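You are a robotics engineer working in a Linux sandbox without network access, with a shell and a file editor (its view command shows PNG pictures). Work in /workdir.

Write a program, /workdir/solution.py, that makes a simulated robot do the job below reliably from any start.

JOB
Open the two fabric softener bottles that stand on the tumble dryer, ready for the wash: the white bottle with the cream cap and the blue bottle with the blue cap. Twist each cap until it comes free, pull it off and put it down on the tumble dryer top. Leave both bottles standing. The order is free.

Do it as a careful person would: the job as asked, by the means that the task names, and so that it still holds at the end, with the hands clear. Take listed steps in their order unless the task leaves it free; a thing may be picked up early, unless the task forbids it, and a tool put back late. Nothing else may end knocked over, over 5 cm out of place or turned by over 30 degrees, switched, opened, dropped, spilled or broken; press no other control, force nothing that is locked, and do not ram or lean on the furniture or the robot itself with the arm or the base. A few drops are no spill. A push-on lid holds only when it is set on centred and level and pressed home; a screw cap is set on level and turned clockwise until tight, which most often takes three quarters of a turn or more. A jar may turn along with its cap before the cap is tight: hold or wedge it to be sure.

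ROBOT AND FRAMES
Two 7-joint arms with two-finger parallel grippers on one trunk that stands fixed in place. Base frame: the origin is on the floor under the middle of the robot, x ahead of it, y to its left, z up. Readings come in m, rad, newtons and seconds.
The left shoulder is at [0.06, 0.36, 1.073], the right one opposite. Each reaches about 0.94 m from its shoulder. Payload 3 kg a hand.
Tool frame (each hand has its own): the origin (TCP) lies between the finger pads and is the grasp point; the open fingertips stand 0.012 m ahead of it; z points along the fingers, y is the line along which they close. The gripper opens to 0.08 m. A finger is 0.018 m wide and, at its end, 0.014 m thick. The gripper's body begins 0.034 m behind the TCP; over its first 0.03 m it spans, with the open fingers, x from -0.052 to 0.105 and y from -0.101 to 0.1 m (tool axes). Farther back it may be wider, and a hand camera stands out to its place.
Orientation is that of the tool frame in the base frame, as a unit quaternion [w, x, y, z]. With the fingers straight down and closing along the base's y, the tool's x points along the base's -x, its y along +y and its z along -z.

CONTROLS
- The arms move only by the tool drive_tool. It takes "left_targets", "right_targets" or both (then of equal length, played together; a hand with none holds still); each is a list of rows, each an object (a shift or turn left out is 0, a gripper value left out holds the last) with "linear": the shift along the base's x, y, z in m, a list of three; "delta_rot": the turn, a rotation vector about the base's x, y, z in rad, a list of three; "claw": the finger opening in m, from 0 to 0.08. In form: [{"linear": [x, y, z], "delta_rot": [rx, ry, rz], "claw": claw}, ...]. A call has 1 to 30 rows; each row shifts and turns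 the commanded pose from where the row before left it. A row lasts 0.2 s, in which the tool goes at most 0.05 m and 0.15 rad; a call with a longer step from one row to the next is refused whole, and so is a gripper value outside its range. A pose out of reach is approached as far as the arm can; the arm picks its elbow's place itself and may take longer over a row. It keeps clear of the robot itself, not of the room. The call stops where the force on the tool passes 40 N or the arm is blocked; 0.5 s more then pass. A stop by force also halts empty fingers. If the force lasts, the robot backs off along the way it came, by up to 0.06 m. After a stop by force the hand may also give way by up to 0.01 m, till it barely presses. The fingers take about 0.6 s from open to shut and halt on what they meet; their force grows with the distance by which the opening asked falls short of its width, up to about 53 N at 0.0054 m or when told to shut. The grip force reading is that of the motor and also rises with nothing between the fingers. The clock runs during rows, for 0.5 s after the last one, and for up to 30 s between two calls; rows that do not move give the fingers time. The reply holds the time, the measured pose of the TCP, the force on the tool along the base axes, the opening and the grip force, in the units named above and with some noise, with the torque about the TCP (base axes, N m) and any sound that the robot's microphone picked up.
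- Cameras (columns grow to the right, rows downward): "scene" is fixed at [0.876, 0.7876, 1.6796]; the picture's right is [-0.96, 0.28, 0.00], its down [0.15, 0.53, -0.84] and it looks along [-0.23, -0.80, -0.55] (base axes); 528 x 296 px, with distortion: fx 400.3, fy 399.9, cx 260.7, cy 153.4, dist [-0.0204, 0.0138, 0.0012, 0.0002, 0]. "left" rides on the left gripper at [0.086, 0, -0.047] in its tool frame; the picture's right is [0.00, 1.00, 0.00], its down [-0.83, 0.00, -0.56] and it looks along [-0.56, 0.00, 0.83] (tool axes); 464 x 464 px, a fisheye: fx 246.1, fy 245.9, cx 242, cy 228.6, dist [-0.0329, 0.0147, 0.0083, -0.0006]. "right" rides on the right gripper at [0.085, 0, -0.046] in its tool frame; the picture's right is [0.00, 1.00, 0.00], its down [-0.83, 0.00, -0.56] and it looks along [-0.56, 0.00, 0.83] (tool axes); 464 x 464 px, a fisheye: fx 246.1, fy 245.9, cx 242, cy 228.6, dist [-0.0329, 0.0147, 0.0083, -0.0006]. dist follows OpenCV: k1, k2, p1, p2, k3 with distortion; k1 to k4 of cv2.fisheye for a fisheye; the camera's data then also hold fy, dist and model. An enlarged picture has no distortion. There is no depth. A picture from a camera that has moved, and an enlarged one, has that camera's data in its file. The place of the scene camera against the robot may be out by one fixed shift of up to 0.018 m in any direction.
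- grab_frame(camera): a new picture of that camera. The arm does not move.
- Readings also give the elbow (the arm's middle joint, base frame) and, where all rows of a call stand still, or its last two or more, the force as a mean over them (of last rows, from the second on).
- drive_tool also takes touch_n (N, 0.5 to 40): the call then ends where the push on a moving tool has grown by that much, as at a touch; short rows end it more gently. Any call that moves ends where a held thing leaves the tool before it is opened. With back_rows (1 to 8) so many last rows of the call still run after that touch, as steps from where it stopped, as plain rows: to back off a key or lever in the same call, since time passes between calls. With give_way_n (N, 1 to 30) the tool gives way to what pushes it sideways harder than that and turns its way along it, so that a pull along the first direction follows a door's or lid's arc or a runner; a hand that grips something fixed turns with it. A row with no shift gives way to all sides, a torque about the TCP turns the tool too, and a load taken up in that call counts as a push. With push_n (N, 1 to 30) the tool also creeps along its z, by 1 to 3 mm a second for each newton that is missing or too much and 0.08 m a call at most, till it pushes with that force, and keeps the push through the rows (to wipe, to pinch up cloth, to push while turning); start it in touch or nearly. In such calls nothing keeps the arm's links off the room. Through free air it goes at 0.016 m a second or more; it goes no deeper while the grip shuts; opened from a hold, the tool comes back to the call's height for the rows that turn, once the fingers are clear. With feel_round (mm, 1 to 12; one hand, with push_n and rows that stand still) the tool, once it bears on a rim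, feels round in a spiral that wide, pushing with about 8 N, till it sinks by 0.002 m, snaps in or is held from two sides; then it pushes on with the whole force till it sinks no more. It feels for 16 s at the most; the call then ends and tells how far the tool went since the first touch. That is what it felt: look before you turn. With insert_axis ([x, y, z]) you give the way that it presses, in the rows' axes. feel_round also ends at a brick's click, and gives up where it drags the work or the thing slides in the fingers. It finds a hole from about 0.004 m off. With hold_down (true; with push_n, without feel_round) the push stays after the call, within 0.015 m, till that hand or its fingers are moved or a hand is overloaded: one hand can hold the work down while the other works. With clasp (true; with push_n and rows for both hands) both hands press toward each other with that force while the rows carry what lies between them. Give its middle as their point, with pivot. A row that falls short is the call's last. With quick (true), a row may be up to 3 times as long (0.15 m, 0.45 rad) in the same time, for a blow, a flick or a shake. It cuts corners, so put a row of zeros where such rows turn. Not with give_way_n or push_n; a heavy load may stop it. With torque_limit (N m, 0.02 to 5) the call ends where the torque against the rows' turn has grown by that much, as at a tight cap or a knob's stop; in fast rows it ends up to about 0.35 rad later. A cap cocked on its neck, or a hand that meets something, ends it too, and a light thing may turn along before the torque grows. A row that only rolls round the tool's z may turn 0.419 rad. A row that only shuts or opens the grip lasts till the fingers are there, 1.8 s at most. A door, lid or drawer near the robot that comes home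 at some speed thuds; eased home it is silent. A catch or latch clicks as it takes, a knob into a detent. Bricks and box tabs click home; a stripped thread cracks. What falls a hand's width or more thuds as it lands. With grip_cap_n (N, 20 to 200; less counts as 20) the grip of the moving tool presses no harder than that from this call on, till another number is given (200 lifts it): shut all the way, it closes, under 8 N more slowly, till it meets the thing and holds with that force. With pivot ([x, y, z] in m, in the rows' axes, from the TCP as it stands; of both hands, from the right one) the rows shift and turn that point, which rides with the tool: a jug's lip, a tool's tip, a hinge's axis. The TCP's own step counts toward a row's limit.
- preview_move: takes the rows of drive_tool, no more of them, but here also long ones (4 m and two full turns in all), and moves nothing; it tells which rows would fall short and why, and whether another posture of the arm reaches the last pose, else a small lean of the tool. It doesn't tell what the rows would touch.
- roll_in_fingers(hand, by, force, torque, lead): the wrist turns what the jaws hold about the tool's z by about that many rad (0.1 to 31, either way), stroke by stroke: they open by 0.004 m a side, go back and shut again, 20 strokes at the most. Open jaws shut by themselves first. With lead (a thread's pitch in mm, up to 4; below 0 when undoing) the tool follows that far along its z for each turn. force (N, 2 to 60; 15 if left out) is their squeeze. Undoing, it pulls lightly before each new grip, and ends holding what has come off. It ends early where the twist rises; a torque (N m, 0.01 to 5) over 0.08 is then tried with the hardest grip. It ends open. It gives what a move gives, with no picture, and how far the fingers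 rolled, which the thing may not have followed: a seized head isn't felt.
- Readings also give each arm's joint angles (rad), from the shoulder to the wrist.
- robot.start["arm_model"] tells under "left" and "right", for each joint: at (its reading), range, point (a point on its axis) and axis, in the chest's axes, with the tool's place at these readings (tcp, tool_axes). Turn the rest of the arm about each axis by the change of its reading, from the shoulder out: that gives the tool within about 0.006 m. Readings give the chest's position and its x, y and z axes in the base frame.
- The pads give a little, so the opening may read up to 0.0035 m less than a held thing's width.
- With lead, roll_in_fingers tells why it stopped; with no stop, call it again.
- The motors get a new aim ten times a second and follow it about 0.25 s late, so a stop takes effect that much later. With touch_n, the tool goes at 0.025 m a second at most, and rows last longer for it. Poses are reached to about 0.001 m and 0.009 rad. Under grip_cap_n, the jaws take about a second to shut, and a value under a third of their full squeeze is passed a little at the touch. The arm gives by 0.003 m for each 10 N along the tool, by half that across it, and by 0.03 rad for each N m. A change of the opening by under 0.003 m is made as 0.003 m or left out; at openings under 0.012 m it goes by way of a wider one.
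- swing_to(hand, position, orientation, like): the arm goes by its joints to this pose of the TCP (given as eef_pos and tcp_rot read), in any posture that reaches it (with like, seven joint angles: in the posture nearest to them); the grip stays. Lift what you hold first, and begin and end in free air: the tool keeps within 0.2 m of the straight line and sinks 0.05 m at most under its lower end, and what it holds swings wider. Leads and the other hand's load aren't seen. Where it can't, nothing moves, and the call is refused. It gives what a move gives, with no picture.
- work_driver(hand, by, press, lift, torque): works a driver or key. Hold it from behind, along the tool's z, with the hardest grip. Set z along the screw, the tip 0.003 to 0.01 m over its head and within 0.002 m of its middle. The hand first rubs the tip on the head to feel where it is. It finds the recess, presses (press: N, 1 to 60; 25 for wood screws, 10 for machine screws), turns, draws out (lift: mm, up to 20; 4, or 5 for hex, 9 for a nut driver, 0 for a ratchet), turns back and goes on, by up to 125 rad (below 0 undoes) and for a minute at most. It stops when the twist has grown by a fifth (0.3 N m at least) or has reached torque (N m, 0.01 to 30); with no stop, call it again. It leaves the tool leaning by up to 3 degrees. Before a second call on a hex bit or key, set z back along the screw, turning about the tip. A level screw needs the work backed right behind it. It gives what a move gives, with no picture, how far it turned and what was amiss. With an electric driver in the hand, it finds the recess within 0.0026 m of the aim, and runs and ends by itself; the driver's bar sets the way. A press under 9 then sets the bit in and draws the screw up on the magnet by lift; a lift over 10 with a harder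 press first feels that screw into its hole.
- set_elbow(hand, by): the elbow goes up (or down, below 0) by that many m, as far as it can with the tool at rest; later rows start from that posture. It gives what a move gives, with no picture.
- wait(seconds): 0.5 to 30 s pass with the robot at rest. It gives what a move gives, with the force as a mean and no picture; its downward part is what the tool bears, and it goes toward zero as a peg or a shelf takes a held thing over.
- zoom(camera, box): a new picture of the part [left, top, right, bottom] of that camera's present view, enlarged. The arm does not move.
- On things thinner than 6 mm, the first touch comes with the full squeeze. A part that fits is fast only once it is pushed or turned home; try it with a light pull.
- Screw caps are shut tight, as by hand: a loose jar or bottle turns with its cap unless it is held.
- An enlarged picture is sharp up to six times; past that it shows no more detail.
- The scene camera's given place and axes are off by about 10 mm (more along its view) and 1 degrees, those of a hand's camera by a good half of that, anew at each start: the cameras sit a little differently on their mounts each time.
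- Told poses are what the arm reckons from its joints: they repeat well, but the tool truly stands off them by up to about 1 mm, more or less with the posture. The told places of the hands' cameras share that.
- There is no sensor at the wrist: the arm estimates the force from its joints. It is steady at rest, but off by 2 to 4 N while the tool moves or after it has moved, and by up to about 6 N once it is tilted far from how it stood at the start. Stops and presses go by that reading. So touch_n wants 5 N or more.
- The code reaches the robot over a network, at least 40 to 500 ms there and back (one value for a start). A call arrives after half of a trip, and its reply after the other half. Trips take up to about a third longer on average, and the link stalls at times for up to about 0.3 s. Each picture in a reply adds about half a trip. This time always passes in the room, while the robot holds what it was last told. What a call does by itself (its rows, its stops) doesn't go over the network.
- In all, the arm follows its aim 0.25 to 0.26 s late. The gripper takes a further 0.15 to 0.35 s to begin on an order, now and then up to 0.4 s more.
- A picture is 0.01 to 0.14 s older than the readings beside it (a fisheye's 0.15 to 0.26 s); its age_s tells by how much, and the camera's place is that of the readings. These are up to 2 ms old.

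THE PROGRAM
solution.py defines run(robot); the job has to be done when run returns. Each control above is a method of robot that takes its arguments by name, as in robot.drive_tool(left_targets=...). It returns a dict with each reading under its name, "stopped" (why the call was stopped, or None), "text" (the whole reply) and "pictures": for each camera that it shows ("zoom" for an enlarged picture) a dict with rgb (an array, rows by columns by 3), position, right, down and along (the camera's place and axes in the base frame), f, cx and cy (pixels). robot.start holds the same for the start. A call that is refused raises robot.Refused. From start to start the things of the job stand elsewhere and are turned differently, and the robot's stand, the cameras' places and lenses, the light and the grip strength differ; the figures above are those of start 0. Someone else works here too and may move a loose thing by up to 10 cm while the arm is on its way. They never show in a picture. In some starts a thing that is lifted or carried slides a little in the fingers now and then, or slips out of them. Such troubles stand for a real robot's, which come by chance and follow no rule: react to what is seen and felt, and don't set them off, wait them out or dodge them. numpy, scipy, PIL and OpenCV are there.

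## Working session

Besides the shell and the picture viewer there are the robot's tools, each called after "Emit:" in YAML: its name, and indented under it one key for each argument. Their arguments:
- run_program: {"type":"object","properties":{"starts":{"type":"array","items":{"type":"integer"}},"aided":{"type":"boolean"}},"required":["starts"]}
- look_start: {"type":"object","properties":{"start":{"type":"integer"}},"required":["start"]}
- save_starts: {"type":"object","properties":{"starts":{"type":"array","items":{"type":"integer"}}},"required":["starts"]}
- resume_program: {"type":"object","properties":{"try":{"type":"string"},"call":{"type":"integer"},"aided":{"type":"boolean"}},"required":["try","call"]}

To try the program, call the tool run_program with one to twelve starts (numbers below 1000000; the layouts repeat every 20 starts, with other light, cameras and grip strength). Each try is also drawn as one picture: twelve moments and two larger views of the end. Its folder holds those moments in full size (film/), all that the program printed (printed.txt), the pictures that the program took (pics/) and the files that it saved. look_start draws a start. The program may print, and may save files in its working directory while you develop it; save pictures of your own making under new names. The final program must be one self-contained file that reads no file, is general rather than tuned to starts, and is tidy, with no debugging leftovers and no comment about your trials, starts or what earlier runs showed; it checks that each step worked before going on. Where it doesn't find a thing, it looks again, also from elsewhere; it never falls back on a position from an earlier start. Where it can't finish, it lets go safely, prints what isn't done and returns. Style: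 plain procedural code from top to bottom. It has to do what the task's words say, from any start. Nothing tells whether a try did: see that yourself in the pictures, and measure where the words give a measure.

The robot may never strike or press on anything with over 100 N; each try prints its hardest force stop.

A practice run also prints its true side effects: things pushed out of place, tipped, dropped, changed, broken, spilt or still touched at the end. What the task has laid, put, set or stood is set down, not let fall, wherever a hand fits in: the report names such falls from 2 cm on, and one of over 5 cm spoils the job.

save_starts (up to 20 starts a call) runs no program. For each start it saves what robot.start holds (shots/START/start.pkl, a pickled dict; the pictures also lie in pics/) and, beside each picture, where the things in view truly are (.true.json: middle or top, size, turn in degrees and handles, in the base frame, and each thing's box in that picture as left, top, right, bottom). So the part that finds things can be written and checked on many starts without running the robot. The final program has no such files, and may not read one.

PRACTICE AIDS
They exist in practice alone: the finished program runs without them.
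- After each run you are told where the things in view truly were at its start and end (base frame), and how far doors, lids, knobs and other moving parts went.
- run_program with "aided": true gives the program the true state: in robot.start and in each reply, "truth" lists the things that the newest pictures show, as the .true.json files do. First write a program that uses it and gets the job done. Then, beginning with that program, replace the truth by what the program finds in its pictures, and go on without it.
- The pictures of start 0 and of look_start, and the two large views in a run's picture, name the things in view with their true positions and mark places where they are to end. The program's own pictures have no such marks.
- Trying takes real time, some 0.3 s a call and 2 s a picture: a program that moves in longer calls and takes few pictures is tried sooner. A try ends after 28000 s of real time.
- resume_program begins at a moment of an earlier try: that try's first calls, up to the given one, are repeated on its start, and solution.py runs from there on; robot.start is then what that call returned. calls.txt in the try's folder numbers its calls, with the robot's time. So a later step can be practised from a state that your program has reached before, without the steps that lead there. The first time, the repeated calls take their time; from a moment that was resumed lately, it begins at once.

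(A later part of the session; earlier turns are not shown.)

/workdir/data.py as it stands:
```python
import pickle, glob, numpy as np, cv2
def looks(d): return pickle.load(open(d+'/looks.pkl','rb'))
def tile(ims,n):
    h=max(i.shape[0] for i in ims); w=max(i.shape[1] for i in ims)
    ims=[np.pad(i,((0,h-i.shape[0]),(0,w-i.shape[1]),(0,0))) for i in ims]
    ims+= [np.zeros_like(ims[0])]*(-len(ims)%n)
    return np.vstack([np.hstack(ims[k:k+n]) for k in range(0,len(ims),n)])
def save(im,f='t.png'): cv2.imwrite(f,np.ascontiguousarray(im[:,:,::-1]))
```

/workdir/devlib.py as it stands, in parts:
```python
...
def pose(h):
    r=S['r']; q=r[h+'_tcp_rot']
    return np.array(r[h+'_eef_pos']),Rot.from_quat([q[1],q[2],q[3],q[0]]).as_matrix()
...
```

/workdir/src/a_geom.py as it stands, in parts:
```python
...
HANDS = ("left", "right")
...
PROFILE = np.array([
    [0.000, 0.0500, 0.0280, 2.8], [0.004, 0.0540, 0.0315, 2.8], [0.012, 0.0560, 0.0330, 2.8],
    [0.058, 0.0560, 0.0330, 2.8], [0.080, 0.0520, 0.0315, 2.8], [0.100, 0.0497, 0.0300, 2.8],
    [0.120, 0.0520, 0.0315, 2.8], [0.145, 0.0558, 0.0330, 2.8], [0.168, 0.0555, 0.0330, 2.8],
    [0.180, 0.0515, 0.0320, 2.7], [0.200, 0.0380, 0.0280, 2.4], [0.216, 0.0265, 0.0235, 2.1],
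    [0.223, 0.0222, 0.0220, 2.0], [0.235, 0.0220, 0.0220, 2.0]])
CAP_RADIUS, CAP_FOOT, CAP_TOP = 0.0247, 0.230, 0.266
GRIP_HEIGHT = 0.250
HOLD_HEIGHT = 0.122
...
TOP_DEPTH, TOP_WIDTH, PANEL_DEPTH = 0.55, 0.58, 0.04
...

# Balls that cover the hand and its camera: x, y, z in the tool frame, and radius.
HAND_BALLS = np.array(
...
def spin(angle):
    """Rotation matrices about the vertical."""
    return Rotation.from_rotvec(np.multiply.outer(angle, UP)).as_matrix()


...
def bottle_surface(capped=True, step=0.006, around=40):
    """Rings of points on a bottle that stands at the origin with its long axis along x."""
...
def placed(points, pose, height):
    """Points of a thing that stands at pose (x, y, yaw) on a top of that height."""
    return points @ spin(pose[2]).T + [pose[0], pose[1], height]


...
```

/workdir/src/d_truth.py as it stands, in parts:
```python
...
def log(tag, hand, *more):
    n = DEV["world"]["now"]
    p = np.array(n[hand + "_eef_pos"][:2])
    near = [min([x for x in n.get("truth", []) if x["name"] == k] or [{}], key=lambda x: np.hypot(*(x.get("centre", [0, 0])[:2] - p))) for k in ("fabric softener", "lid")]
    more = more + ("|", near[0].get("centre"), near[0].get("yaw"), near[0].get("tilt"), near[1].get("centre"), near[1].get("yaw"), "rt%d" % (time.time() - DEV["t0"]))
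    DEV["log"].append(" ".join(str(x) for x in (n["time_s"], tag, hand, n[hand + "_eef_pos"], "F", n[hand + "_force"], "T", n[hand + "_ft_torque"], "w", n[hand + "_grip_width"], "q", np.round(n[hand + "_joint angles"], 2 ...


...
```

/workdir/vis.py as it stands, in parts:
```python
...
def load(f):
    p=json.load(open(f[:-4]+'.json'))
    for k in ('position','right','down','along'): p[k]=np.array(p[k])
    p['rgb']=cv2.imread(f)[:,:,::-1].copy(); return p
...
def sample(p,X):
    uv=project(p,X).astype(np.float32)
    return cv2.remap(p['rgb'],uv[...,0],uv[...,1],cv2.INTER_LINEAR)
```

View /workdir/t.png

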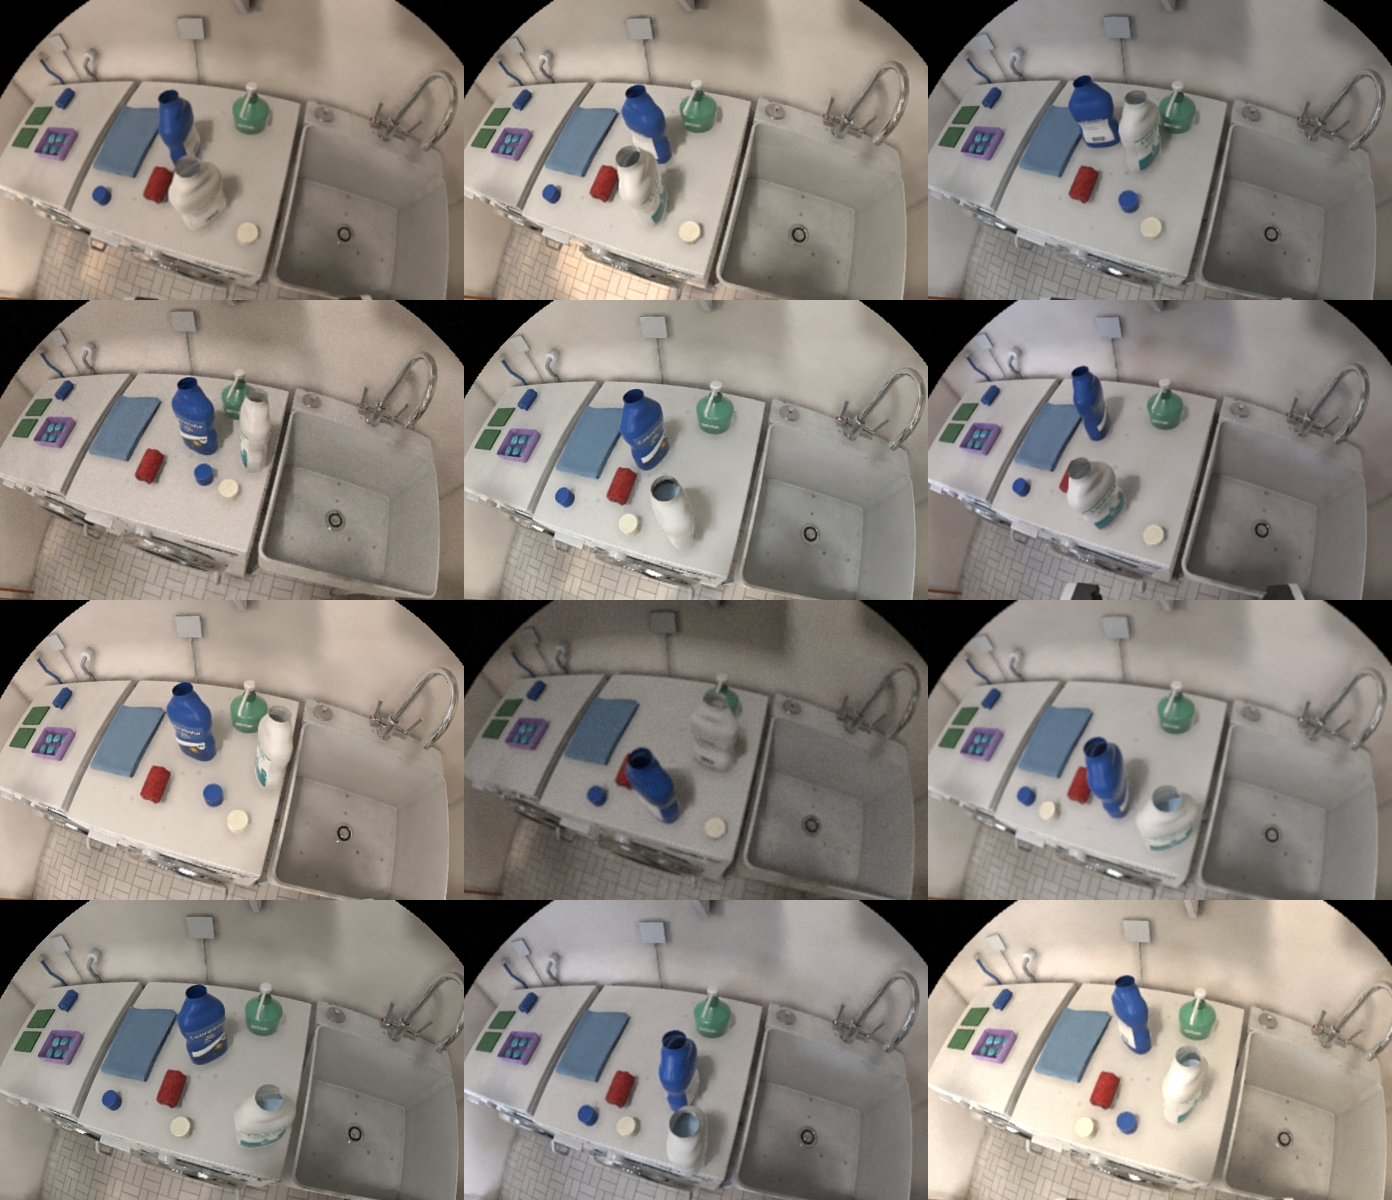

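```bash
cd /workdir && cat >> data.py <<'E'
RUNS=['runs/012_start0']+[f'runs/013_start{s}' for s in (1,2,10,12)]+[f'runs/015_start{s}' for s in (3,4,5,6,7,8,9,11,13,14,15,16)]
E
python3 -c "
import data,numpy as np,cv2
ims=[]
for d in data.RUNS[3:9]:
    D=data.looks(d); L=D['looks']
    for h in ('right',):
        ps=[D['start']['pictures'][h]['rgb']]+[l['pic']['rgb'] for l in L if l['camera']==h and l['tag'] in('rest','survey0','survey1')]
        m=np.max(ps,0); p=D['start']['pictures'][h]
        cx,cy=int(p['cx']),int(p['cy'])
        c=np.hstack([m[cy+60:cy+160,cx-150:cx-50],m[cy+60:cy+160,cx+70:cx+170]])
        ims.append(cv2.resize(c,None,fx=3.4,fy=3.4,interpolation=cv2.INTER_CUBIC))
        print(d,[round(p[k],1) for k in ('f','cx','cy')], D['start']['right_eef_pos'], np.round(p['position'],4), np.round(p['along'],3), np.round(p['right'],3))
data.save(data.tile(ims,2))
"
```

```text
runs/013_start10 [246.1, 242.0, 228.6] [0.5448, -0.2965, 1.267] [ 0.4591 -0.2966  1.3135] [ 0.562 -0.001 -0.827] [0.002 1.    0.   ]
runs/013_start12 [246.1, 242.0, 228.6] [0.5589, -0.2729, 1.2498] [ 0.4728 -0.2728  1.2968] [ 0.56  -0.001 -0.828] [ 0.001  1.    -0.   ]
runs/015_start3 [246.1, 242.0, 228.6] [0.5728, -0.2521, 1.3172] [ 0.4869 -0.2529  1.3635] [ 0.562  0.    -0.827] [0.001 1.    0.001]
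runs/015_start4 [246.1, 242.0, 228.6] [0.5388, -0.2052, 1.3521] [ 0.4536 -0.2054  1.3982] [ 0.563  0.002 -0.826] [-0.002  1.     0.002]
runs/015_start5 [246.1, 242.0, 228.6] [0.5752, -0.2187, 1.2615] [ 0.4892 -0.2189  1.3081] [ 0.562  0.    -0.828] [0.001 1.    0.001]
runs/015_start6 [246.1, 242.0, 228.6] [0.5543, -0.3529, 1.2679] [ 0.4686 -0.3534  1.3147] [ 0.562  0.    -0.828] [0.001 1.    0.001]
```

View /workdir/t.png

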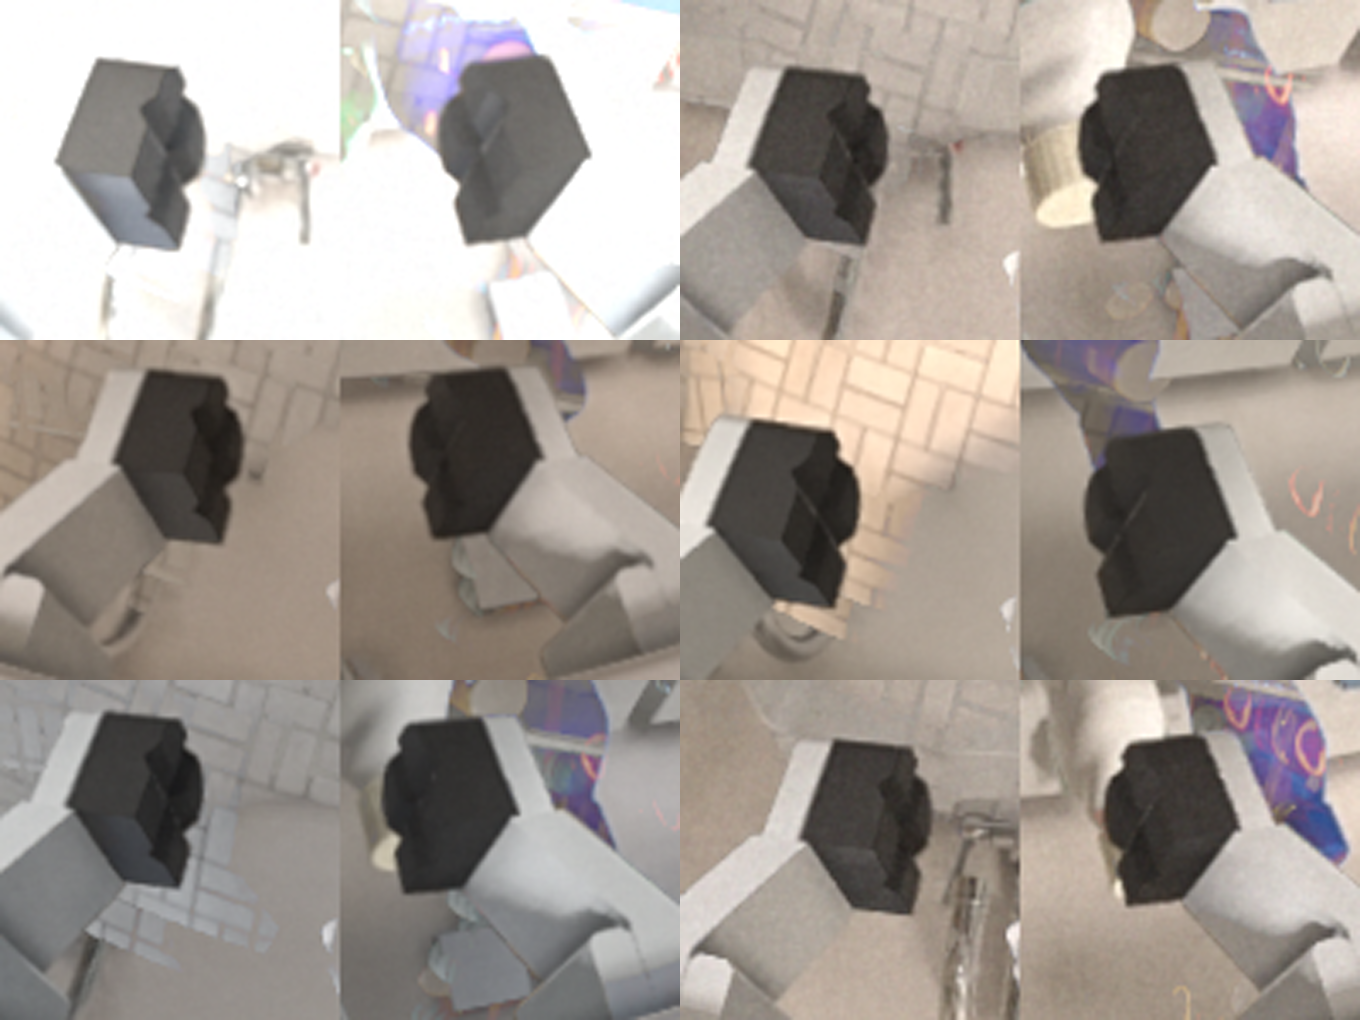

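```bash
cd /workdir && cat >> data.py <<'E'
import json
def start_truth(D):
    th=D['start']['truth']; return np.array([x for x in th if 'top' in x][0]['top'])
def bottles_of(look):
    return [np.array([x['centre'][0],x['centre'][1],np.radians(x['yaw'])]) for x in look['truth'] if x['name']=='fabric softener']
def arr(p):
    p=dict(p)
    for k in ('position','right','down','along'): p[k]=np.array(p[k],float)
    return p
E
cat > p1.py <<'E'
import data,vis,numpy as np,cv2
rows=[]
for d in [data.RUNS[i] for i in (3,5,7,10,12,16)]:
    D=data.looks(d); L=D['looks']; top=data.start_truth(D)
    ims=[]
    for l in L:
        if (l['tag'],l['camera']) in (('survey0','left'),('survey0','right'),('survey1','right'),('survey','scene')):
            p=data.arr(l['pic'])
            gx,gy=np.meshgrid(np.linspace(-.25,.25,40),np.linspace(-.25,.25,40))
            s=vis.sample(p,top+np.stack([gx,gy,0*gx],-1)).reshape(-1,3).astype(float)
            im=np.log(cv2.GaussianBlur(p['rgb'].astype(np.float32),(0,0),0.8)+8)
            ref=np.median(np.log(s+8)-np.log(s+8).mean(1,keepdims=True),0)
            im=im-ref
            yel=(im[...,0]+im[...,1])/2-im[...,2]; red=im[...,0]-im[...,1]
            o=np.stack([128+600*yel,128+600*(yel-red),128+600*(yel-red)],-1).clip(0,255).astype(np.uint8)
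            ims.append(o[10:240,80:420] if l['camera']!='scene' else o[40:270,100:440])
    rows.append(np.hstack(ims))
data.save(np.vstack(rows))
E
python3 p1.py
```

```text
(no output)
```

View /workdir/t.png

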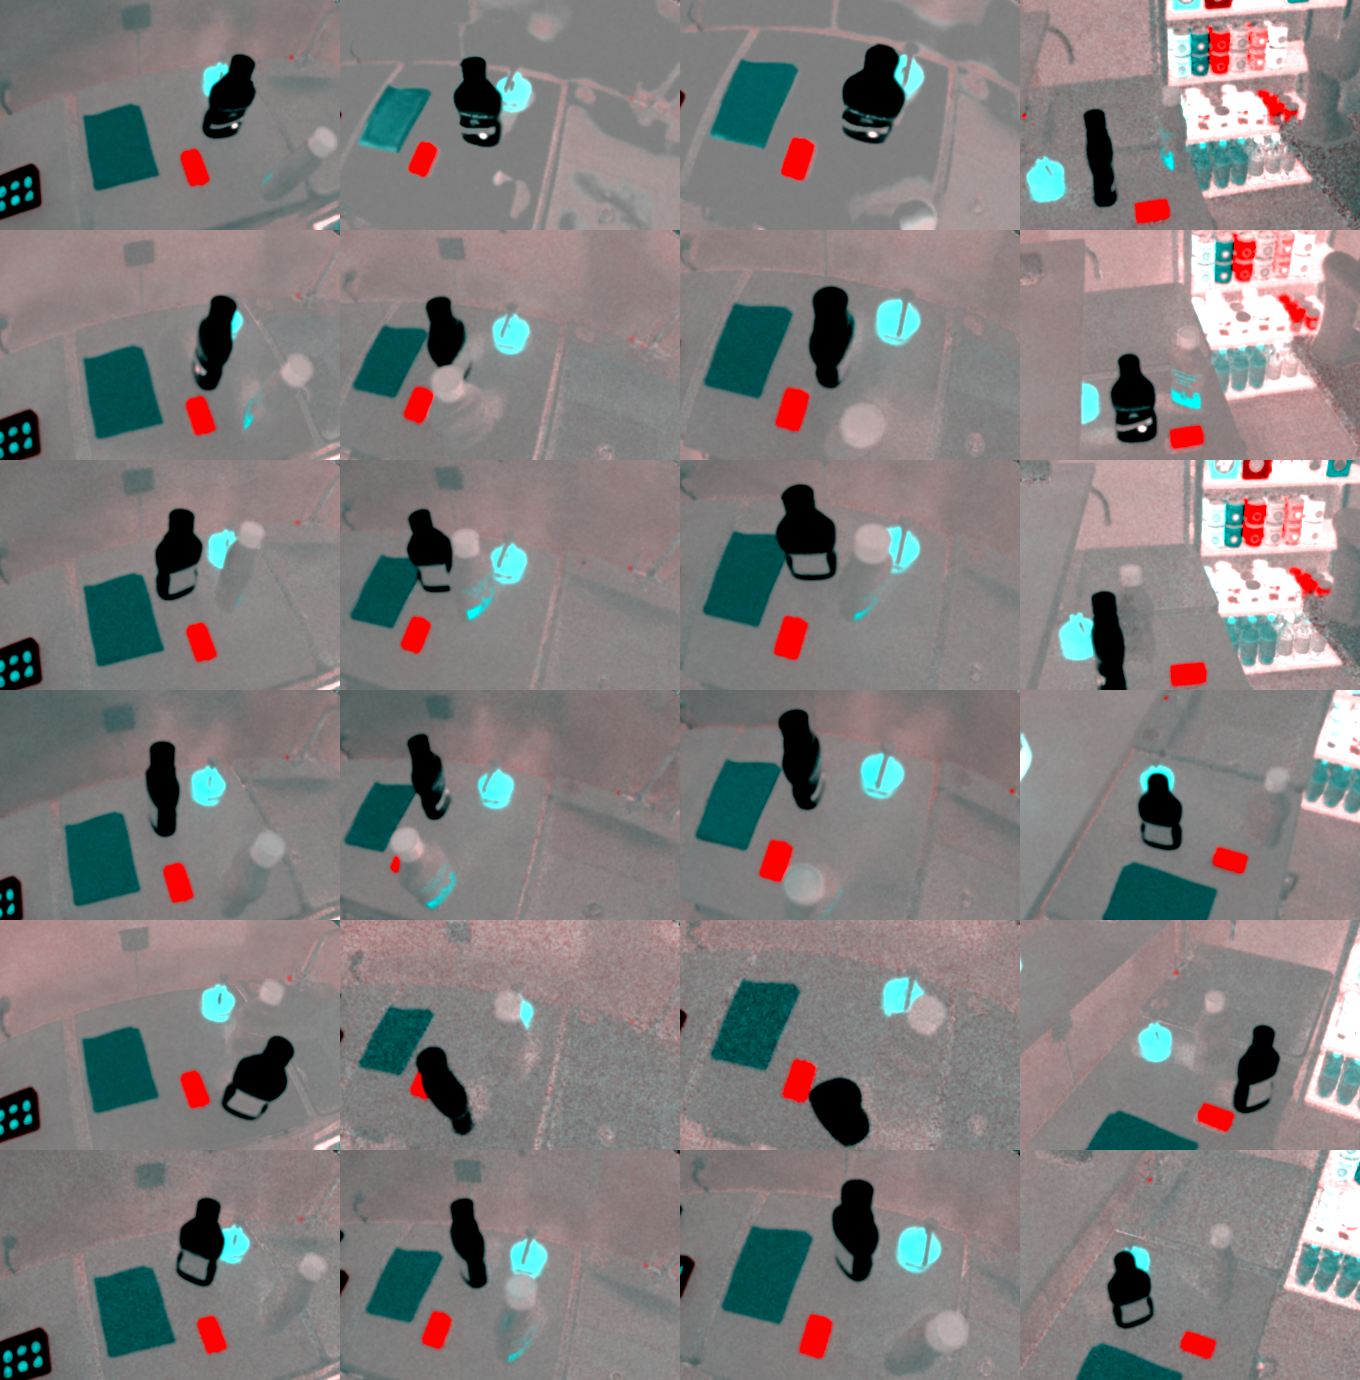

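```bash
cd /workdir && cat > src/d_see.py <<'E'


# ---------------------------------------------------------------- seeing

def project(view, points):
    """Pixels of points in a hand camera's fisheye picture."""
    x, y, z = np.moveaxis((points - view["position"]) @ view["axes"].T, -1, 0)
    across = np.hypot(x, y) + 1e-9
    angle = np.arctan2(across, z)
    scale = angle * np.polyval([*view["dist"][3::-1], 1], angle ** 2) / across
    return np.stack([view["cx"] + view["f"] * x * scale, view["cy"] + view["fy"] * y * scale], -1)


def sample(layer, pixels, outside=0.0):
    """Values of a picture at a two-dimensional array of pixels."""
    return cv2.remap(layer, pixels.astype(np.float32), None, cv2.INTER_LINEAR, borderValue=(outside,) * 4)


def blur(layer, width):
    return cv2.GaussianBlur(layer.astype(np.float32), (0, 0), width)


def camera_of(picture, mount=np.zeros(6)):
    """A picture's camera, shifted and turned by the way it sits on its mount."""
    axes = np.array([picture["right"], picture["down"], picture["along"]])
    return dict(picture, position=picture["position"] + mount[:3] @ axes,
                axes=Rotation.from_rotvec(mount[3:]).as_matrix() @ axes)


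def find_mount(pictures, position, axes):
    """How a camera sits on its hand, from where it sees the open pads: the two spots that are dark in every picture."""
    grey = np.max([picture["rgb"].mean(2) for picture in pictures], 0)
    pads, seen = position + PAD_MIDDLES @ axes.T, []
    for u, v in project(camera_of(pictures[-1]), pads).astype(int):
        window = grey[v - 55:v + 55, u - 50:u + 50]
        dark = ndimage.binary_opening(window < np.percentile(window, [4, 50]) @ [0.55, 0.45], iterations=2)
        labels = ndimage.label(dark)[0]
        pad = labels == np.argmax(np.bincount(labels.ravel(), dark.ravel()))
        if not 900 < pad.sum() < 2100:
            return None
        seen.append(np.array(ndimage.center_of_mass(pad))[::-1] + [u - 50, v - 55])
    return least_squares(lambda mount: np.r_[(project(camera_of(pictures[-1], mount), pads) - seen).ravel() / 0.4,
                                             mount / MOUNT_PLAY], np.zeros(6), x_scale=MOUNT_PLAY).x


def top_grid(world, height, step, border=0.0):
    """Points over the whole top, in rows along x."""
    x, y = (np.arange(-border, size + border + 1e-6, step) for size in (TOP_DEPTH, TOP_WIDTH))
    return np.stack(np.meshgrid(world["front"] + x, world["right"] + y, [world["height"] + height],
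                                indexing="ij"), -1)[:, :, 0]


def develop(world, view):
    """Add layers to a view: colour against that of the top, the bottles' colours, and edges of any contrast."""
    logs = np.log(blur(view["rgb"], 0.9) + 8)
    layers = (logs @ [[1 / 3, 0.5, 1], [1 / 3, 0.5, -1], [1 / 3, -1, 0]]).astype(np.float32)
    top = sample(layers, project(view, top_grid(world, 0, 0.015)), np.nan).reshape(-1, 3)
    top = top[top[:, 0] > np.nanpercentile(top[:, 0], 20)]
    layers = layers - np.median(top, 0).astype(np.float32)
    yellow, red = blur(layers[..., 1], 0.8), blur(layers[..., 2], 0.8)
    cream = np.clip((yellow - np.abs(red - 0.01) - 0.02) / 0.07, 0, 1) * np.clip((0.45 - yellow) / 0.1, 0, 1)
    gy, gx = np.gradient(layers * np.float32([1, 2, 1.5]), axis=(0, 1))
    power = (gx ** 2 + gy ** 2).sum(2)
    edges = np.dstack([(gx ** 2 - gy ** 2).sum(2), 2 * (gx * gy).sum(2)])
    edges /= (blur(power, 3) + 2 * np.median(power) + 1e-5)[..., None]
    return dict(view, layers=layers, edges=edges, white=cream, blue=np.clip((-yellow - 0.40) / 0.25, 0, 1))


def within(world, bottle, points, margin):
    """Whether points lie in a bottle that is grown by a margin."""
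    x, y, z = np.moveaxis((points - [*bottle["pose"][:2], world["height"]]) @ spin(bottle["pose"][2]), -1, 0)
    a, b, n = (np.interp(z, PROFILE[:, 0], PROFILE[:, k]) for k in (1, 2, 3))
    a, b = (np.where(z > CAP_FOOT, CAP_RADIUS, v) + margin for v in (a, b))
    high = (CAP_TOP if bottle["capped"] else PROFILE[-1, 0]) + margin
    return (z > 0) & (z < high) & (np.abs(x / a) ** n + np.abs(y / b) ** n < 1)


def hidden(world, view, points, bottles, margin):
    """Whether one of these bottles stands between the camera and each point."""
    rays = points[..., None, :] + np.linspace(0, 1, 50)[:, None] ** 1.5 * (view["position"] - points)[..., None, :]
    return np.any([within(world, bottle, rays, margin) for bottle in bottles], (0, -1))


def outline(world, view, bottle, others):
    """Points on the visible outline of a bottle, and their pieces of it as outward normals in the picture."""
    rings = bottle_surface(bottle["capped"], around=48)
    rings[rings[..., 2] >= CAP_FOOT, 2] += THREAD_PITCH * bottle["turned"] / (2 * np.pi)
    rings = placed(np.concatenate([rings[:1] * [0.5, 0.5, 1], rings]), bottle["pose"], world["height"])
    pixels = project(view, rings)
    up, around = np.diff(pixels, axis=0), np.roll(pixels, -1, 1) - pixels
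    a, b = up + np.roll(up, -1, 1), around[1:] + around[:-1]
    facing = (a[..., 0] * b[..., 1] > a[..., 1] * b[..., 0]).astype(int)
    sides, rims = facing - np.roll(facing, 1, 1), -np.diff(facing, axis=0)
    points = np.vstack([(rings[1:] + rings[:-1])[sides != 0], (rings + np.roll(rings, -1, 1))[1:-1][rims != 0]]) / 2
    pieces = np.vstack([(sides[..., None] * up)[sides != 0], (rims[..., None] * around[1:-1])[rims != 0]])
    u, v = (project(view, points) - [view["cx"], view["cy"]]).T
    behind_hand = v > np.where(np.abs(u) > 65, 70, 150)
    seen = ~hidden(world, view, points, [bottle] + others, -0.001) & ~behind_hand & (np.hypot(u, v) < 255)
    return points[seen], pieces[seen, ::-1] * [1, -1]


def match(world, view, bottle, others, shifts, softness=0.0):
    """How well the picture shows the bottle's outline, for each shift of it over the top, and the outline's length."""
    key = bottle["name"], softness
    if key not in view:
        gy, gx = np.gradient(blur(view[bottle["name"]], 1.5))
        view[key] = blur(np.dstack([view["edges"], -8 * gx, -8 * gy]), softness + 0.3)
    points, normals = outline(world, view, bottle, others)
    if len(points) < 10:
        return np.zeros(len(shifts)), 0.0
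    length = np.hypot(*normals.T) + 1e-9
    coloured = (bottle["name"] == "blue") | (points[:, 2] > world["height"] + CAP_FOOT)
    weights = np.c_[(normals[:, 0] ** 2 - normals[:, 1] ** 2) / length, 2 * normals.prod(1) / length,
                    normals * coloured[:, None]]
    found = sample(view[key], project(view, points + np.c_[shifts, 0 * shifts[:, 0]][:, None]))
    return (found * weights).sum((1, 2)), length.sum()


def square(reach, step):
    marks = np.arange(-reach, reach + 1e-9, step)
    return np.stack(np.meshgrid(marks, marks), -1).reshape(-1, 2)


def fit_bottle(world, views, bottle, others, reach, yaws):
    """The pose near the bottle's present one that suits the views best, and how clearly they show it."""
    places = []
    for view in views:
        shifts = square(reach, 0.002)
        scores = match(world, view, bottle, others, shifts, 2.0)[0]
        places.append(bottle["pose"][:2] + shifts[np.argmax(scores)])
    shifts, yaws = square(0.0035, 0.0007), bottle["pose"][2] + yaws
    tables = [[match(world, view, dict(bottle, pose=np.r_[place, yaw]), others, shifts) for yaw in yaws]
              for view, place in zip(views, places)]
    lengths = np.array([[length for _, length in table] for table in tables])
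    scores = np.array([[scores for scores, _ in table] for table in tables])
    merit = (scores.max(2) - 0.3 * lengths).sum(0)
    k = np.argmax(ndimage.gaussian_filter1d(merit, 0.7, mode="nearest"))
    places = np.array(places) + shifts[scores[:, k].argmax(1)]
    weights = np.maximum(scores[:, k].max(1), 1.0) ** 2
    return np.r_[weights @ places / weights.sum(), yaws[k]], scores[:, k].max(1).sum() / (lengths[:, k].sum() + 20), places, merit
E
python3 - <<'E'
s=open('/workdir/src/a_geom.py').read()
s=s.replace('GRIP_HEIGHT = 0.250','THREAD_PITCH = 0.004\nGRIP_HEIGHT = 0.250')
s=s.replace('# Balls that cover','''# The middles of the open pads in the tool frame, and how far a camera may sit off its told place (m, rad).
PAD_MIDDLES = np.array([[0.0, -0.044, 0.0], [0.0, 0.044, 0.0]])
MOUNT_PLAY = np.array([0.0035] * 3 + [0.006] * 3)

# Balls that cover''')
open('/workdir/src/a_geom.py','w').write(s)
E
cat > dev.py <<'E'
import numpy as np, data, cv2, pickle
src=''.join(open(f'/workdir/src/{n}.py').read() for n in ('a_geom','b_plan','c_move','d_see'))
exec(compile(src,'src','exec'))
np.set_printoptions(precision=2,suppress=True,linewidth=200)
def tool(now,h):
    w,x,y,z=now[h+'_tcp_rot']; return np.array(now[h+'_eef_pos']),Rotation.from_quat([x,y,z,w]).as_matrix()
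def calib_pics(D,h):
    ls=[l for l in D['looks'] if l['camera']==h and l['tag'] in('rest','survey0','survey1')]
    return [D['start']['pictures'][h]]+[l['pic'] for l in ls], tool(ls[-1]['now'],h)
def mounts(D):
    out={}
    for h in HANDS:
        ps,t=calib_pics(D,h); out[h]=find_mount(ps,*t)
    return out
def world_of(D):
    t=data.start_truth(D); return {'front':t[0]-0.275,'right':t[1]-0.29,'height':0.85,'bottles':[]}
E
cat > p2.py <<'E'
from dev import *
M=[]
for d in data.RUNS:
    m=mounts(data.looks(d)); M+=[m[h] for h in HANDS if m[h] is not None]
    print(d[5:],[None if m[h] is None else m[h]*[1e3,1e3,1e3,57,57,57] for h in HANDS])
M=np.array(M)*[1e3,1e3,1e3,57,57,57]; print(M.mean(0),M.std(0))
E
python3 p2.py
```

```text
012_start0 [array([2.61, 4.95, 1.25, 0.06, 0.25, 0.65]), array([ -1.18,  -3.31, -15.7 ,   0.07,  -0.06,  -0.17])]
013_start1 [array([ 1.47,  3.15, -3.97,  0.07,  0.08,  0.24]), array([-2.03,  4.93,  2.06,  0.06, -0.09, -0.3 ])]
013_start2 [array([-0.37,  3.37,  3.81,  0.02, -0.05, -0.13]), array([  0.25,   1.79, -17.62,   0.16,   0.16,   0.4 ])]
013_start10 [array([-3.12,  1.35, -8.11,  0.08,  0.08,  0.03]), array([-2.19,  5.05,  6.14,  0.03, -0.03, -0.17])]
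013_start12 [array([-1.38,  1.57,  4.33, -0.01,  0.45,  0.82]), array([ 1.01,  0.97, -0.52,  0.02, -0.14, -0.24])]
015_start3 [array([-2.02,  2.63,  0.88,  0.03,  0.06,  0.03]), array([-2.8 ,  4.19, -7.01,  0.11,  0.03, -0.07])]
015_start4 [array([ 1.78, -1.42,  2.63, -0.04,  0.08,  0.23]), array([ 1.72,  1.9 ,  5.72, -0.02, -0.01,  0.07])]
015_start5 [array([-4.39,  7.33,  0.57,  0.1 , -0.12, -0.5 ]), array([ 2.08,  4.12, -3.77,  0.09,  0.03,  0.16])]
015_start6 [array([-2.25,  7.21, -5.98,  0.15,  0.02, -0.08]), array([-4.42,  0.98, -4.29,  0.05,  0.13,  0.09])]
015_start7 [array([ 1.4 ,  9.31, -4.22,  0.17,  0.08,  0.29]), array([-3.2 , -0.31,  1.71, -0.02, -0.01, -0.15])]
015_start8 [array([2.68, 4.38, 2.24, 0.05, 0.23, 0.6 ]), array([ -6.01,   8.  , -18.36,   0.25,   0.29,   0.54])]
015_start9 [array([ 0.36,  3.3 , -8.2 ,  0.11,  0.28,  0.67]), array([-0.46,  4.88, -0.46,  0.07, -0.03, -0.08])]
015_start11 [array([-5.88,  6.03,  1.39,  0.08, -0.03, -0.36]), array([-3.14, -6.05, -1.64, -0.08,  0.14,  0.14])]
015_start13 [array([  1.16,   1.24, -11.4 ,   0.1 ,   0.11,   0.31]), array([ 7.03,  2.78,  2.07,  0.02, -0.15,  0.02])]
015_start14 [array([-4.22,  0.88,  1.6 ,  0.  ,  0.18,  0.18]), array([ 3.24,  3.82, -2.45,  0.07, -0.36, -0.64])]
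015_start15 [array([-0.95,  1.  , 14.97, -0.1 ,  0.48,  0.77]), array([ 3.17,  2.12, -7.04,  0.08, -0.09, -0.06])]
015_start16 [array([ 5.04,  1.76, -3.41,  0.05, -0.32, -0.46]), array([ -1.56,   2.74, -11.58,   0.13,   0.11,   0.19])]
[-0.49  2.84 -2.48  0.06  0.05  0.09] [3.01 3.03 6.99 0.07 0.18 0.36]
```

```bash
cd /workdir && cat >> dev.py <<'E'
def colour_of(world,view,pose):
    p=np.array([[[pose[0],pose[1],0.85+h] for h in (0.19,0.21,0.25)]])
    return sample(view['blue'],project(view,p)).mean()
def cases(D):
    """Each look with the true poses and true colour names."""
    W=world_of(D); M=mounts(D); L=D['looks']
    s=[l for l in L if l['tag']=='survey0' and l['camera']=='right'][0]; s2=[l for l in L if l['tag']=='survey0' and l['camera']=='left'][0]
    ps=sorted(bottles_of(s),key=lambda p:p[0])
    c=[sum(colour_of(W,develop(W,camera_of(q['pic'],M[q['camera']])),p) for q in (s,s2)) for p in ps]
    names={'white':'white','blue':'blue'} if c[1]>c[0] else {'white':'blue','blue':'white'}
    for i,l in enumerate(L):
        if l['camera']=='scene': continue
        th=bottles_of(l); bs=[]
        src=l['bottles'] or [{'name':n,'pose':p,'capped':True,'turned':0.0,'cap_at':None} for n,p in zip(('white','blue'),ps)]
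        for b in src:
            b=dict(b); b['target']=b['name']==l['bottle']; b['name']=names[b['name']]
            t=min(th,key=lambda t:np.hypot(*(t[:2]-b['pose'][:2]))) if th else None
            b['known']=t is not None and np.hypot(*(t[:2]-b['pose'][:2]))<0.03
            if b['known']: b['pose']=t
            bs.append(b)
        yield i,l,dict(W,bottles=bs),camera_of(l['pic'],M[l['camera']])
bottles_of=data.bottles_of
def draw(world,view,bottles,scale=1,col=(255,0,0),im=None):
    if im is None: im=cv2.resize(view['rgb'],None,fx=scale,fy=scale,interpolation=cv2.INTER_CUBIC)
    for b in bottles:
        P,N=outline(world,view,b,[o for o in bottles if o is not b])
        if len(P):
            for p,n in zip(project(view,P),N):
                q=((p+0.5)*scale-0.5); n=n/(np.hypot(*n)+1e-9)
                cv2.line(im,tuple(np.rint(q*8).astype(int)),tuple(np.rint((q+n*3)*8).astype(int)),col,1,cv2.LINE_AA,3)
    return im
E
cat > p3.py <<'E'
from dev import *
import sys
D=data.looks(data.RUNS[int(sys.argv[1])]); ims=[]
want=[int(a) for a in sys.argv[2:]]
for i,l,W,v in cases(D):
    if i in want: ims.append(draw(W,v,W['bottles'],1.5)[:560]); print(i,l['tag'],l['camera'])
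data.save(data.tile(ims,2))
E
python3 p3.py 2 4 8 11 28
```

```text
4 survey0 right
8 look right
11 look left
28 after right
```

View /workdir/t.png

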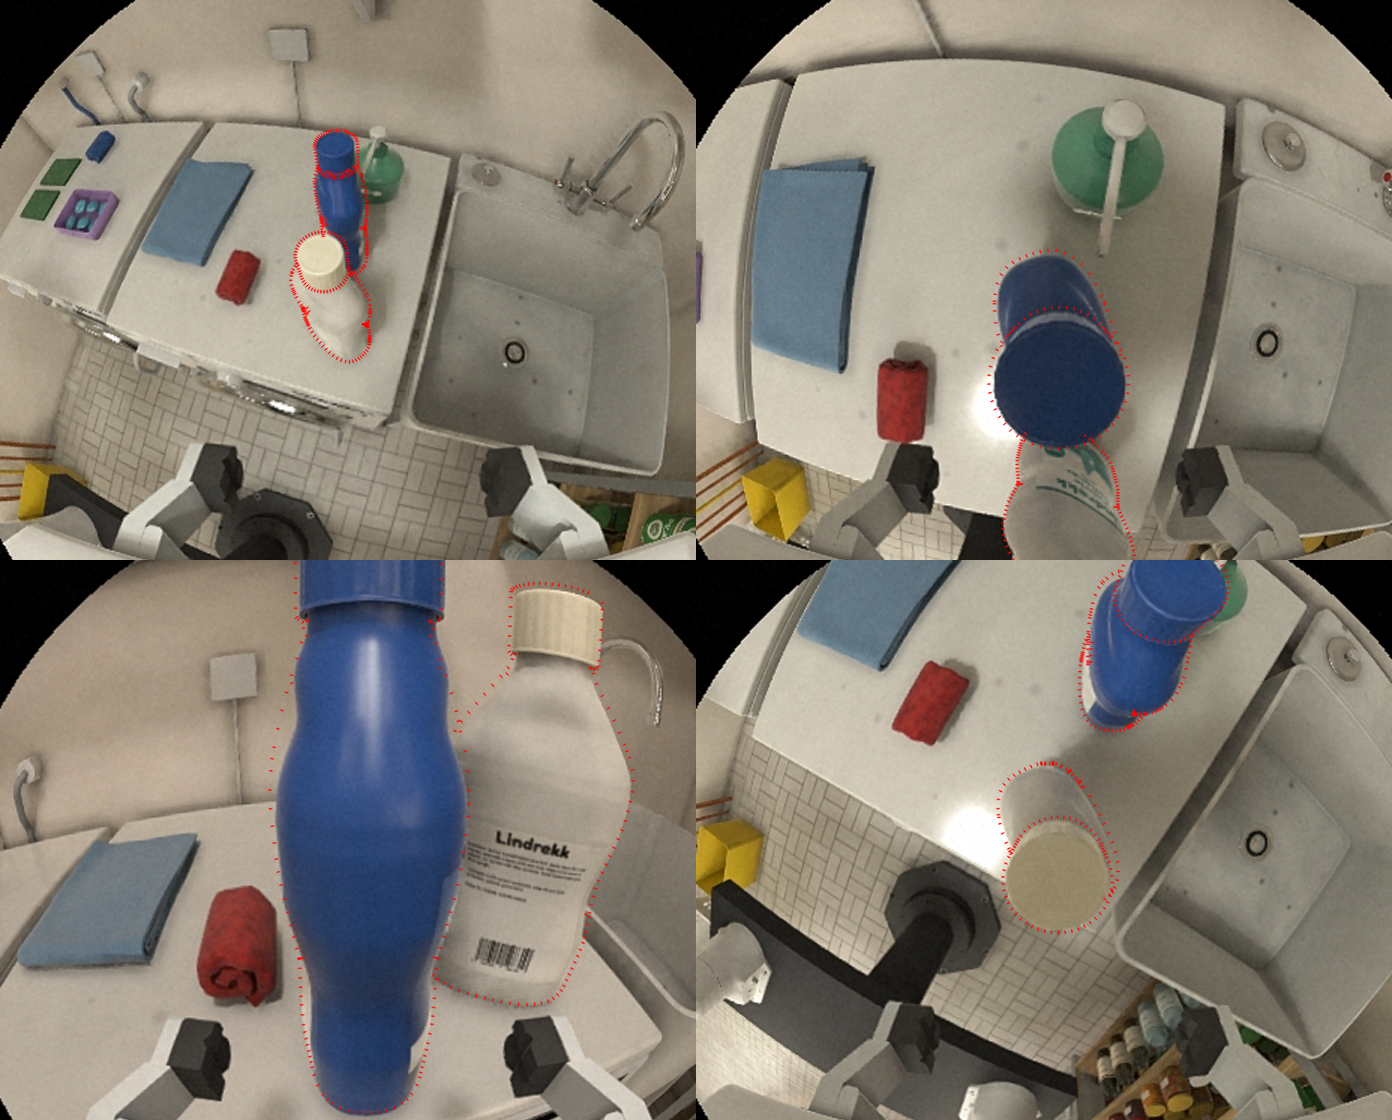

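```bash
cd /workdir && cat > p4.py <<'E'
from dev import *
import sys
out={}
for d in data.RUNS:
    D=data.looks(d); M=mounts(D); C=[c for c in cases(D) if c[1]['tag']!='around' ]
    for h in HANDS:
        m=M[h].copy(); cs=[]
        for i,l,W,v in C:
            b=[b for b in W['bottles'] if b['name']=='blue'][0]
            if l['camera']==h and b['known'] and b['capped'] and not (h in l['engaged'] and l['tag']=='cap'):
                cs.append((l,W,b,blur(l['pic']['rgb'].astype(np.float32),0.7)))
        for it,rng in enumerate((7,4,3)):
            obs=[]
            for l,W,b,im in cs:
                v=camera_of(l['pic'],m); P,N=outline(W,v,b,[o for o in W['bottles'] if o is not b])
                if len(P)<10: continue
                ln=np.hypot(*N.T)+1e-9; n=N/ln[:,None]; t=np.arange(-rng-3,rng+3.01,0.25)
                pr=sample(im,project(v,P)[:,None]+t[None,:,None]*n[:,None])
                a,c=pr[:,:3].mean(1),pr[:,-3:].mean(1)
                ok=(np.log((a[:,2]+8)/(a[:,0]+8))>0.6)&(np.abs(np.log((c[:,2]+8)/(c[:,0]+8)))<0.3)&(c[:,0]>a[:,0]+40)&(ln>0.5)
                g=np.gradient(pr[...,0],axis=1); k=g[:,12:-12].argmax(1)+12
                off=t[k]; ok&=np.abs(off)<rng-0.1
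                obs.append((l['pic'],P[ok],n[ok],project(v,P[ok])+off[ok,None]*n[ok],np.sqrt(np.minimum(ln[ok],4)/3),b['pose'],l['tag']))
            f=lambda x:np.r_[np.concatenate([w*((project(camera_of(p,x),P)-q)*n).sum(1) for p,P,n,q,w,_,_ in obs]),0.3*x/MOUNT_PLAY]
            r=least_squares(f,m,x_scale=MOUNT_PLAY,loss='soft_l1',f_scale=0.7); m=r.x
        ps,t=calib_pics(D,h)
        seen=project(camera_of(ps[-1],M[h]),t[0]+PAD_MIDDLES@t[1].T)
        res=[]
        for p,P,n,q,w,pose,tag in obs:
            v=camera_of(p,m); e=((q-project(v,P))*n).sum(1)*np.linalg.norm(P-v['position'],axis=1)/246
            res.append(np.c_[(P-[pose[0],pose[1],0.85])@spin(pose[2]),e,np.linalg.norm(P-v['position'],axis=1)])
        out[d,h]=dict(m=m,pad=M[h],seen=seen,pic={k:v for k,v in ps[-1].items() if k!='rgb'},tool=t,res=np.vstack(res),n=len(obs))
        print(d[9:],h[0],len(obs),m*[1e3,1e3,1e3,57,57,57],(m-M[h])[:3]*1e3,'rms %.2f'%np.sqrt(np.mean(r.fun**2)))
pickle.dump(out,open('truecam.pkl','wb'))
E
time python3 p4.py
```

```text
start0 l 23 [ 2.53  0.73 -0.98  0.18 -0.26 -0.15] [-0.08 -4.22 -2.24] rms 1.22
start0 r 19 [  0.64  -4.43 -19.06  -0.14   0.56  -0.56] [ 1.82 -1.12 -3.36] rms 1.15
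start1 l 8 [ 3.41 -1.27 -4.87  0.79  0.62  0.54] [ 1.94 -4.42 -0.9 ] rms 0.97
start1 r 22 [-1.74  3.04 -0.56  0.05 -0.07 -0.33] [ 0.29 -1.88 -2.62] rms 1.21
start2 l 9 [-2.69 -3.06  1.58  0.68 -1.06  0.08] [-2.32 -6.43 -2.24] rms 0.80
start2 r 21 [ -1.16  -0.45 -20.23   0.58  -0.41   0.76] [-1.41 -2.24 -2.61] rms 1.07
start10 l 7 [-2.44 -5.91 -8.04  1.07  0.01 -0.11] [ 0.68 -7.26  0.07] rms 0.84
start10 r 18 [-4.35  2.8   1.3  -0.01 -0.51  0.38] [-2.16 -2.26 -4.85] rms 1.21
start12 l 23 [-2.64 -3.03  1.74  0.32 -0.19  0.48] [-1.27 -4.6  -2.59] rms 1.03
start12 r 19 [-1.05 -2.14 -4.92  0.19 -0.96  0.03] [-2.06 -3.11 -4.4 ] rms 0.95
start3 l 14 [-3.24 -1.49 -0.71  0.52 -0.18  0.05] [-1.22 -4.12 -1.59] rms 1.05
start3 r 16 [-5.03  1.43 -9.8   0.34 -0.74  0.66] [-2.22 -2.76 -2.79] rms 0.98
start4 l 17 [ 2.36 -4.87  2.12  0.48  0.05  0.01] [ 0.58 -3.45 -0.51] rms 0.88
start4 r 16 [ 1.89  1.15  4.4  -0.52 -0.22  0.42] [ 0.18 -0.75 -1.32] rms 1.02
start5 l 20 [-5.47  3.64 -1.76  0.6  -0.52 -0.58] [-1.08 -3.69 -2.34] rms 1.00
start5 r 16 [ 1.78  1.24 -6.69  0.33 -0.29  0.35] [-0.3  -2.88 -2.92] rms 1.05
start6 l 13 [-4.65  5.01 -9.52  0.15 -0.75 -0.04] [-2.4  -2.2  -3.54] rms 0.87
start6 r 26 [-5.64 -1.59 -6.28  0.4  -0.5   0.51] [-1.22 -2.57 -1.99] rms 1.22
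start7 l 17 [ 1.69  6.85 -7.12  0.21  0.03  0.  ] [ 0.3  -2.46 -2.9 ] rms 1.29
start7 r 16 [-4.4  -2.87 -1.93  0.11 -0.23  0.22] [-1.2  -2.56 -3.64] rms 0.80
start8 l 30 [ 1.78  0.6  -0.68 -0.01 -0.73  0.37] [-0.9  -3.78 -2.92] rms 1.05
start8 r 15 [ -7.8    5.23 -19.87   0.44  -0.15   0.91] [-1.78 -2.77 -1.51] rms 1.07
start9 l 9 [  0.71  -1.39 -10.31   0.     0.45   0.67] [ 0.36 -4.69 -2.11] rms 0.85
start9 r 21 [-2.2   0.85 -3.07  0.57 -0.7   0.4 ] [-1.74 -4.03 -2.61] rms 1.06
start11 l 8 [-5.22  2.45 -1.39 -0.19 -0.03 -0.63] [ 0.65 -3.59 -2.78] rms 0.70
start11 r 24 [-5.13 -9.25 -6.68  0.53 -0.53  0.47] [-1.99 -3.2  -5.04] rms 1.17
start13 l 17 [ -0.67   0.1  -13.35  -0.29  -0.61   0.26] [-1.83 -1.14 -1.95] rms 1.05
start13 r 16 [ 6.77  1.17  0.53  0.28 -0.35  0.48] [-0.25 -1.61 -1.54] rms 0.95
start14 l 6 [-3.36 -6.89 -2.34  0.63  0.46  0.01] [ 0.87 -7.77 -3.95] rms 0.98
start14 r 15 [ 4.62 -0.59 -6.27  1.1  -0.17 -0.93] [ 1.38 -4.41 -3.83] rms 0.98
start15 l 8 [-3.7  -4.17 15.12  0.2  -0.39  0.78] [-2.75 -5.17  0.15] rms 0.89
start15 r 16 [  3.23   1.52 -10.97  -0.57  -0.22  -0.15] [ 0.07 -0.59 -3.93] rms 1.10
start16 l 12 [ 2.28 -1.83 -5.28 -0.07 -1.56 -0.32] [-2.76 -3.59 -1.87] rms 0.95
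start16 r 15 [ -3.22  -0.36 -16.21   0.27  -0.35   0.45] [-1.66 -3.1  -4.63] rms 0.95
real	0m13.746s
user	0m10.992s
sys	0m0.605s
```

```bash
cd /workdir && cat > p5.py <<'E'
from dev import *
out=pickle.load(open('truecam.pkl','rb'))
def f(x):
    r=[]
    for o in out.values():
        P=np.array([[x[0],-x[1]+x[3],x[2]],[x[0],x[1]+x[3],x[2]]])
        r.append((project(camera_of(o['pic'],o['m']),o['tool'][0]+P@o['tool'][1].T)-o['seen']).ravel())
    return np.concatenate(r)
r=least_squares(f,[0,0.044,0,0],x_scale=0.001); print(r.x*1e3,r.fun.reshape(-1,4).std(0), r.fun.reshape(-1,4).mean(0))
r=least_squares(lambda x:f([*x,0]),[0,0.044,0],x_scale=0.001); print(r.x*1e3,r.fun.reshape(-1,4).std(0))
R=np.vstack([o['res'] for o in out.values()]); R=R[R[:,4]<0.35]
ang=np.degrees(np.arctan2(np.abs(R[:,1]),np.abs(R[:,0])))
hs=[-1,0.002,0.006,0.012,0.03,0.05,0.062,0.075,0.09,0.11,0.125,0.14,0.15,0.16,0.17,0.18,0.19,0.2,0.21,0.22,0.229,0.236,0.26,0.3]
for a,b in zip(hs,hs[1:]):
    s=(R[:,2]>=a)&(R[:,2]<b)
    print('%.3f'%a,' '.join('%5.1f(%4d)'%(np.median(R[s&t,3])*1e3,(s&t).sum()) if (s&t).sum()>5 else '     -     ' for t in [(ang>=u)&(ang<w) for u,w in ((0,12),(12,28),(28,50),(50,91))]))
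E
python3 p5.py
```

```text
[-8.29 50.47  6.77  0.15] [1.6  2.94 1.5  2.55] [-0.05  0.15 -0.02 -0.17]
[-7.88 50.26  6.54] [1.58 2.95 1.48 2.55]
-1.000  -0.6(  19)  -0.9(  16)  -0.7(  10)  -0.0(   7)
0.002      -           -           -           -     
0.006   1.7(  58)   1.6(  23)      -           -     
0.012      -           -       -0.0(   7)      -     
0.030      -       -0.4(   6)  -1.1(  22)  -2.0(   9)
0.050   0.3(  39)   0.9(  13)  -0.1(  28)  -0.9(  16)
0.062      -       -1.1(  11)  -1.9(  11)      -     
0.075      -       -1.5(  11)  -1.8(  10)      -     
0.090      -       -1.3(  13)  -1.0(  22)      -     
0.110   1.5(  18)  -0.5(  30)  -0.5(  69)   0.0(  63)
0.125   1.4(  12)   0.4(  49)  -0.6(  84)   0.0(  40)
0.140   0.1( 252)  -0.5( 225)  -0.7( 244)  -0.1( 137)
0.150   0.3( 222)  -0.3( 206)  -0.6( 326)   0.0(  67)
0.160  -0.1( 922)  -0.8( 856)  -0.9( 425)  -0.6( 355)
0.170  -0.6(  33)  -0.5( 189)  -1.2( 156)  -1.1(  38)
0.180   0.4(  67)  -1.2(  92)  -0.8( 269)  -1.0( 445)
0.190      -       -1.4(   7)  -1.5(  59)  -1.4(  70)
0.200  -1.5(   6)  -1.7(   6)  -0.5(  49)   0.3( 103)
0.210   0.1(   6)      -        0.5(  21)   1.1( 108)
0.220      -           -           -        0.4(  53)
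0.229  -0.1(  41)   0.1(  31)  -0.6(  52)   0.1( 364)
0.236  -0.0(  63)  -0.3( 114)  -0.4( 237)  -0.3( 723)
0.260  -0.1( 962)  -0.1(1090)  -0.2(1975)  -0.2(3819)
```

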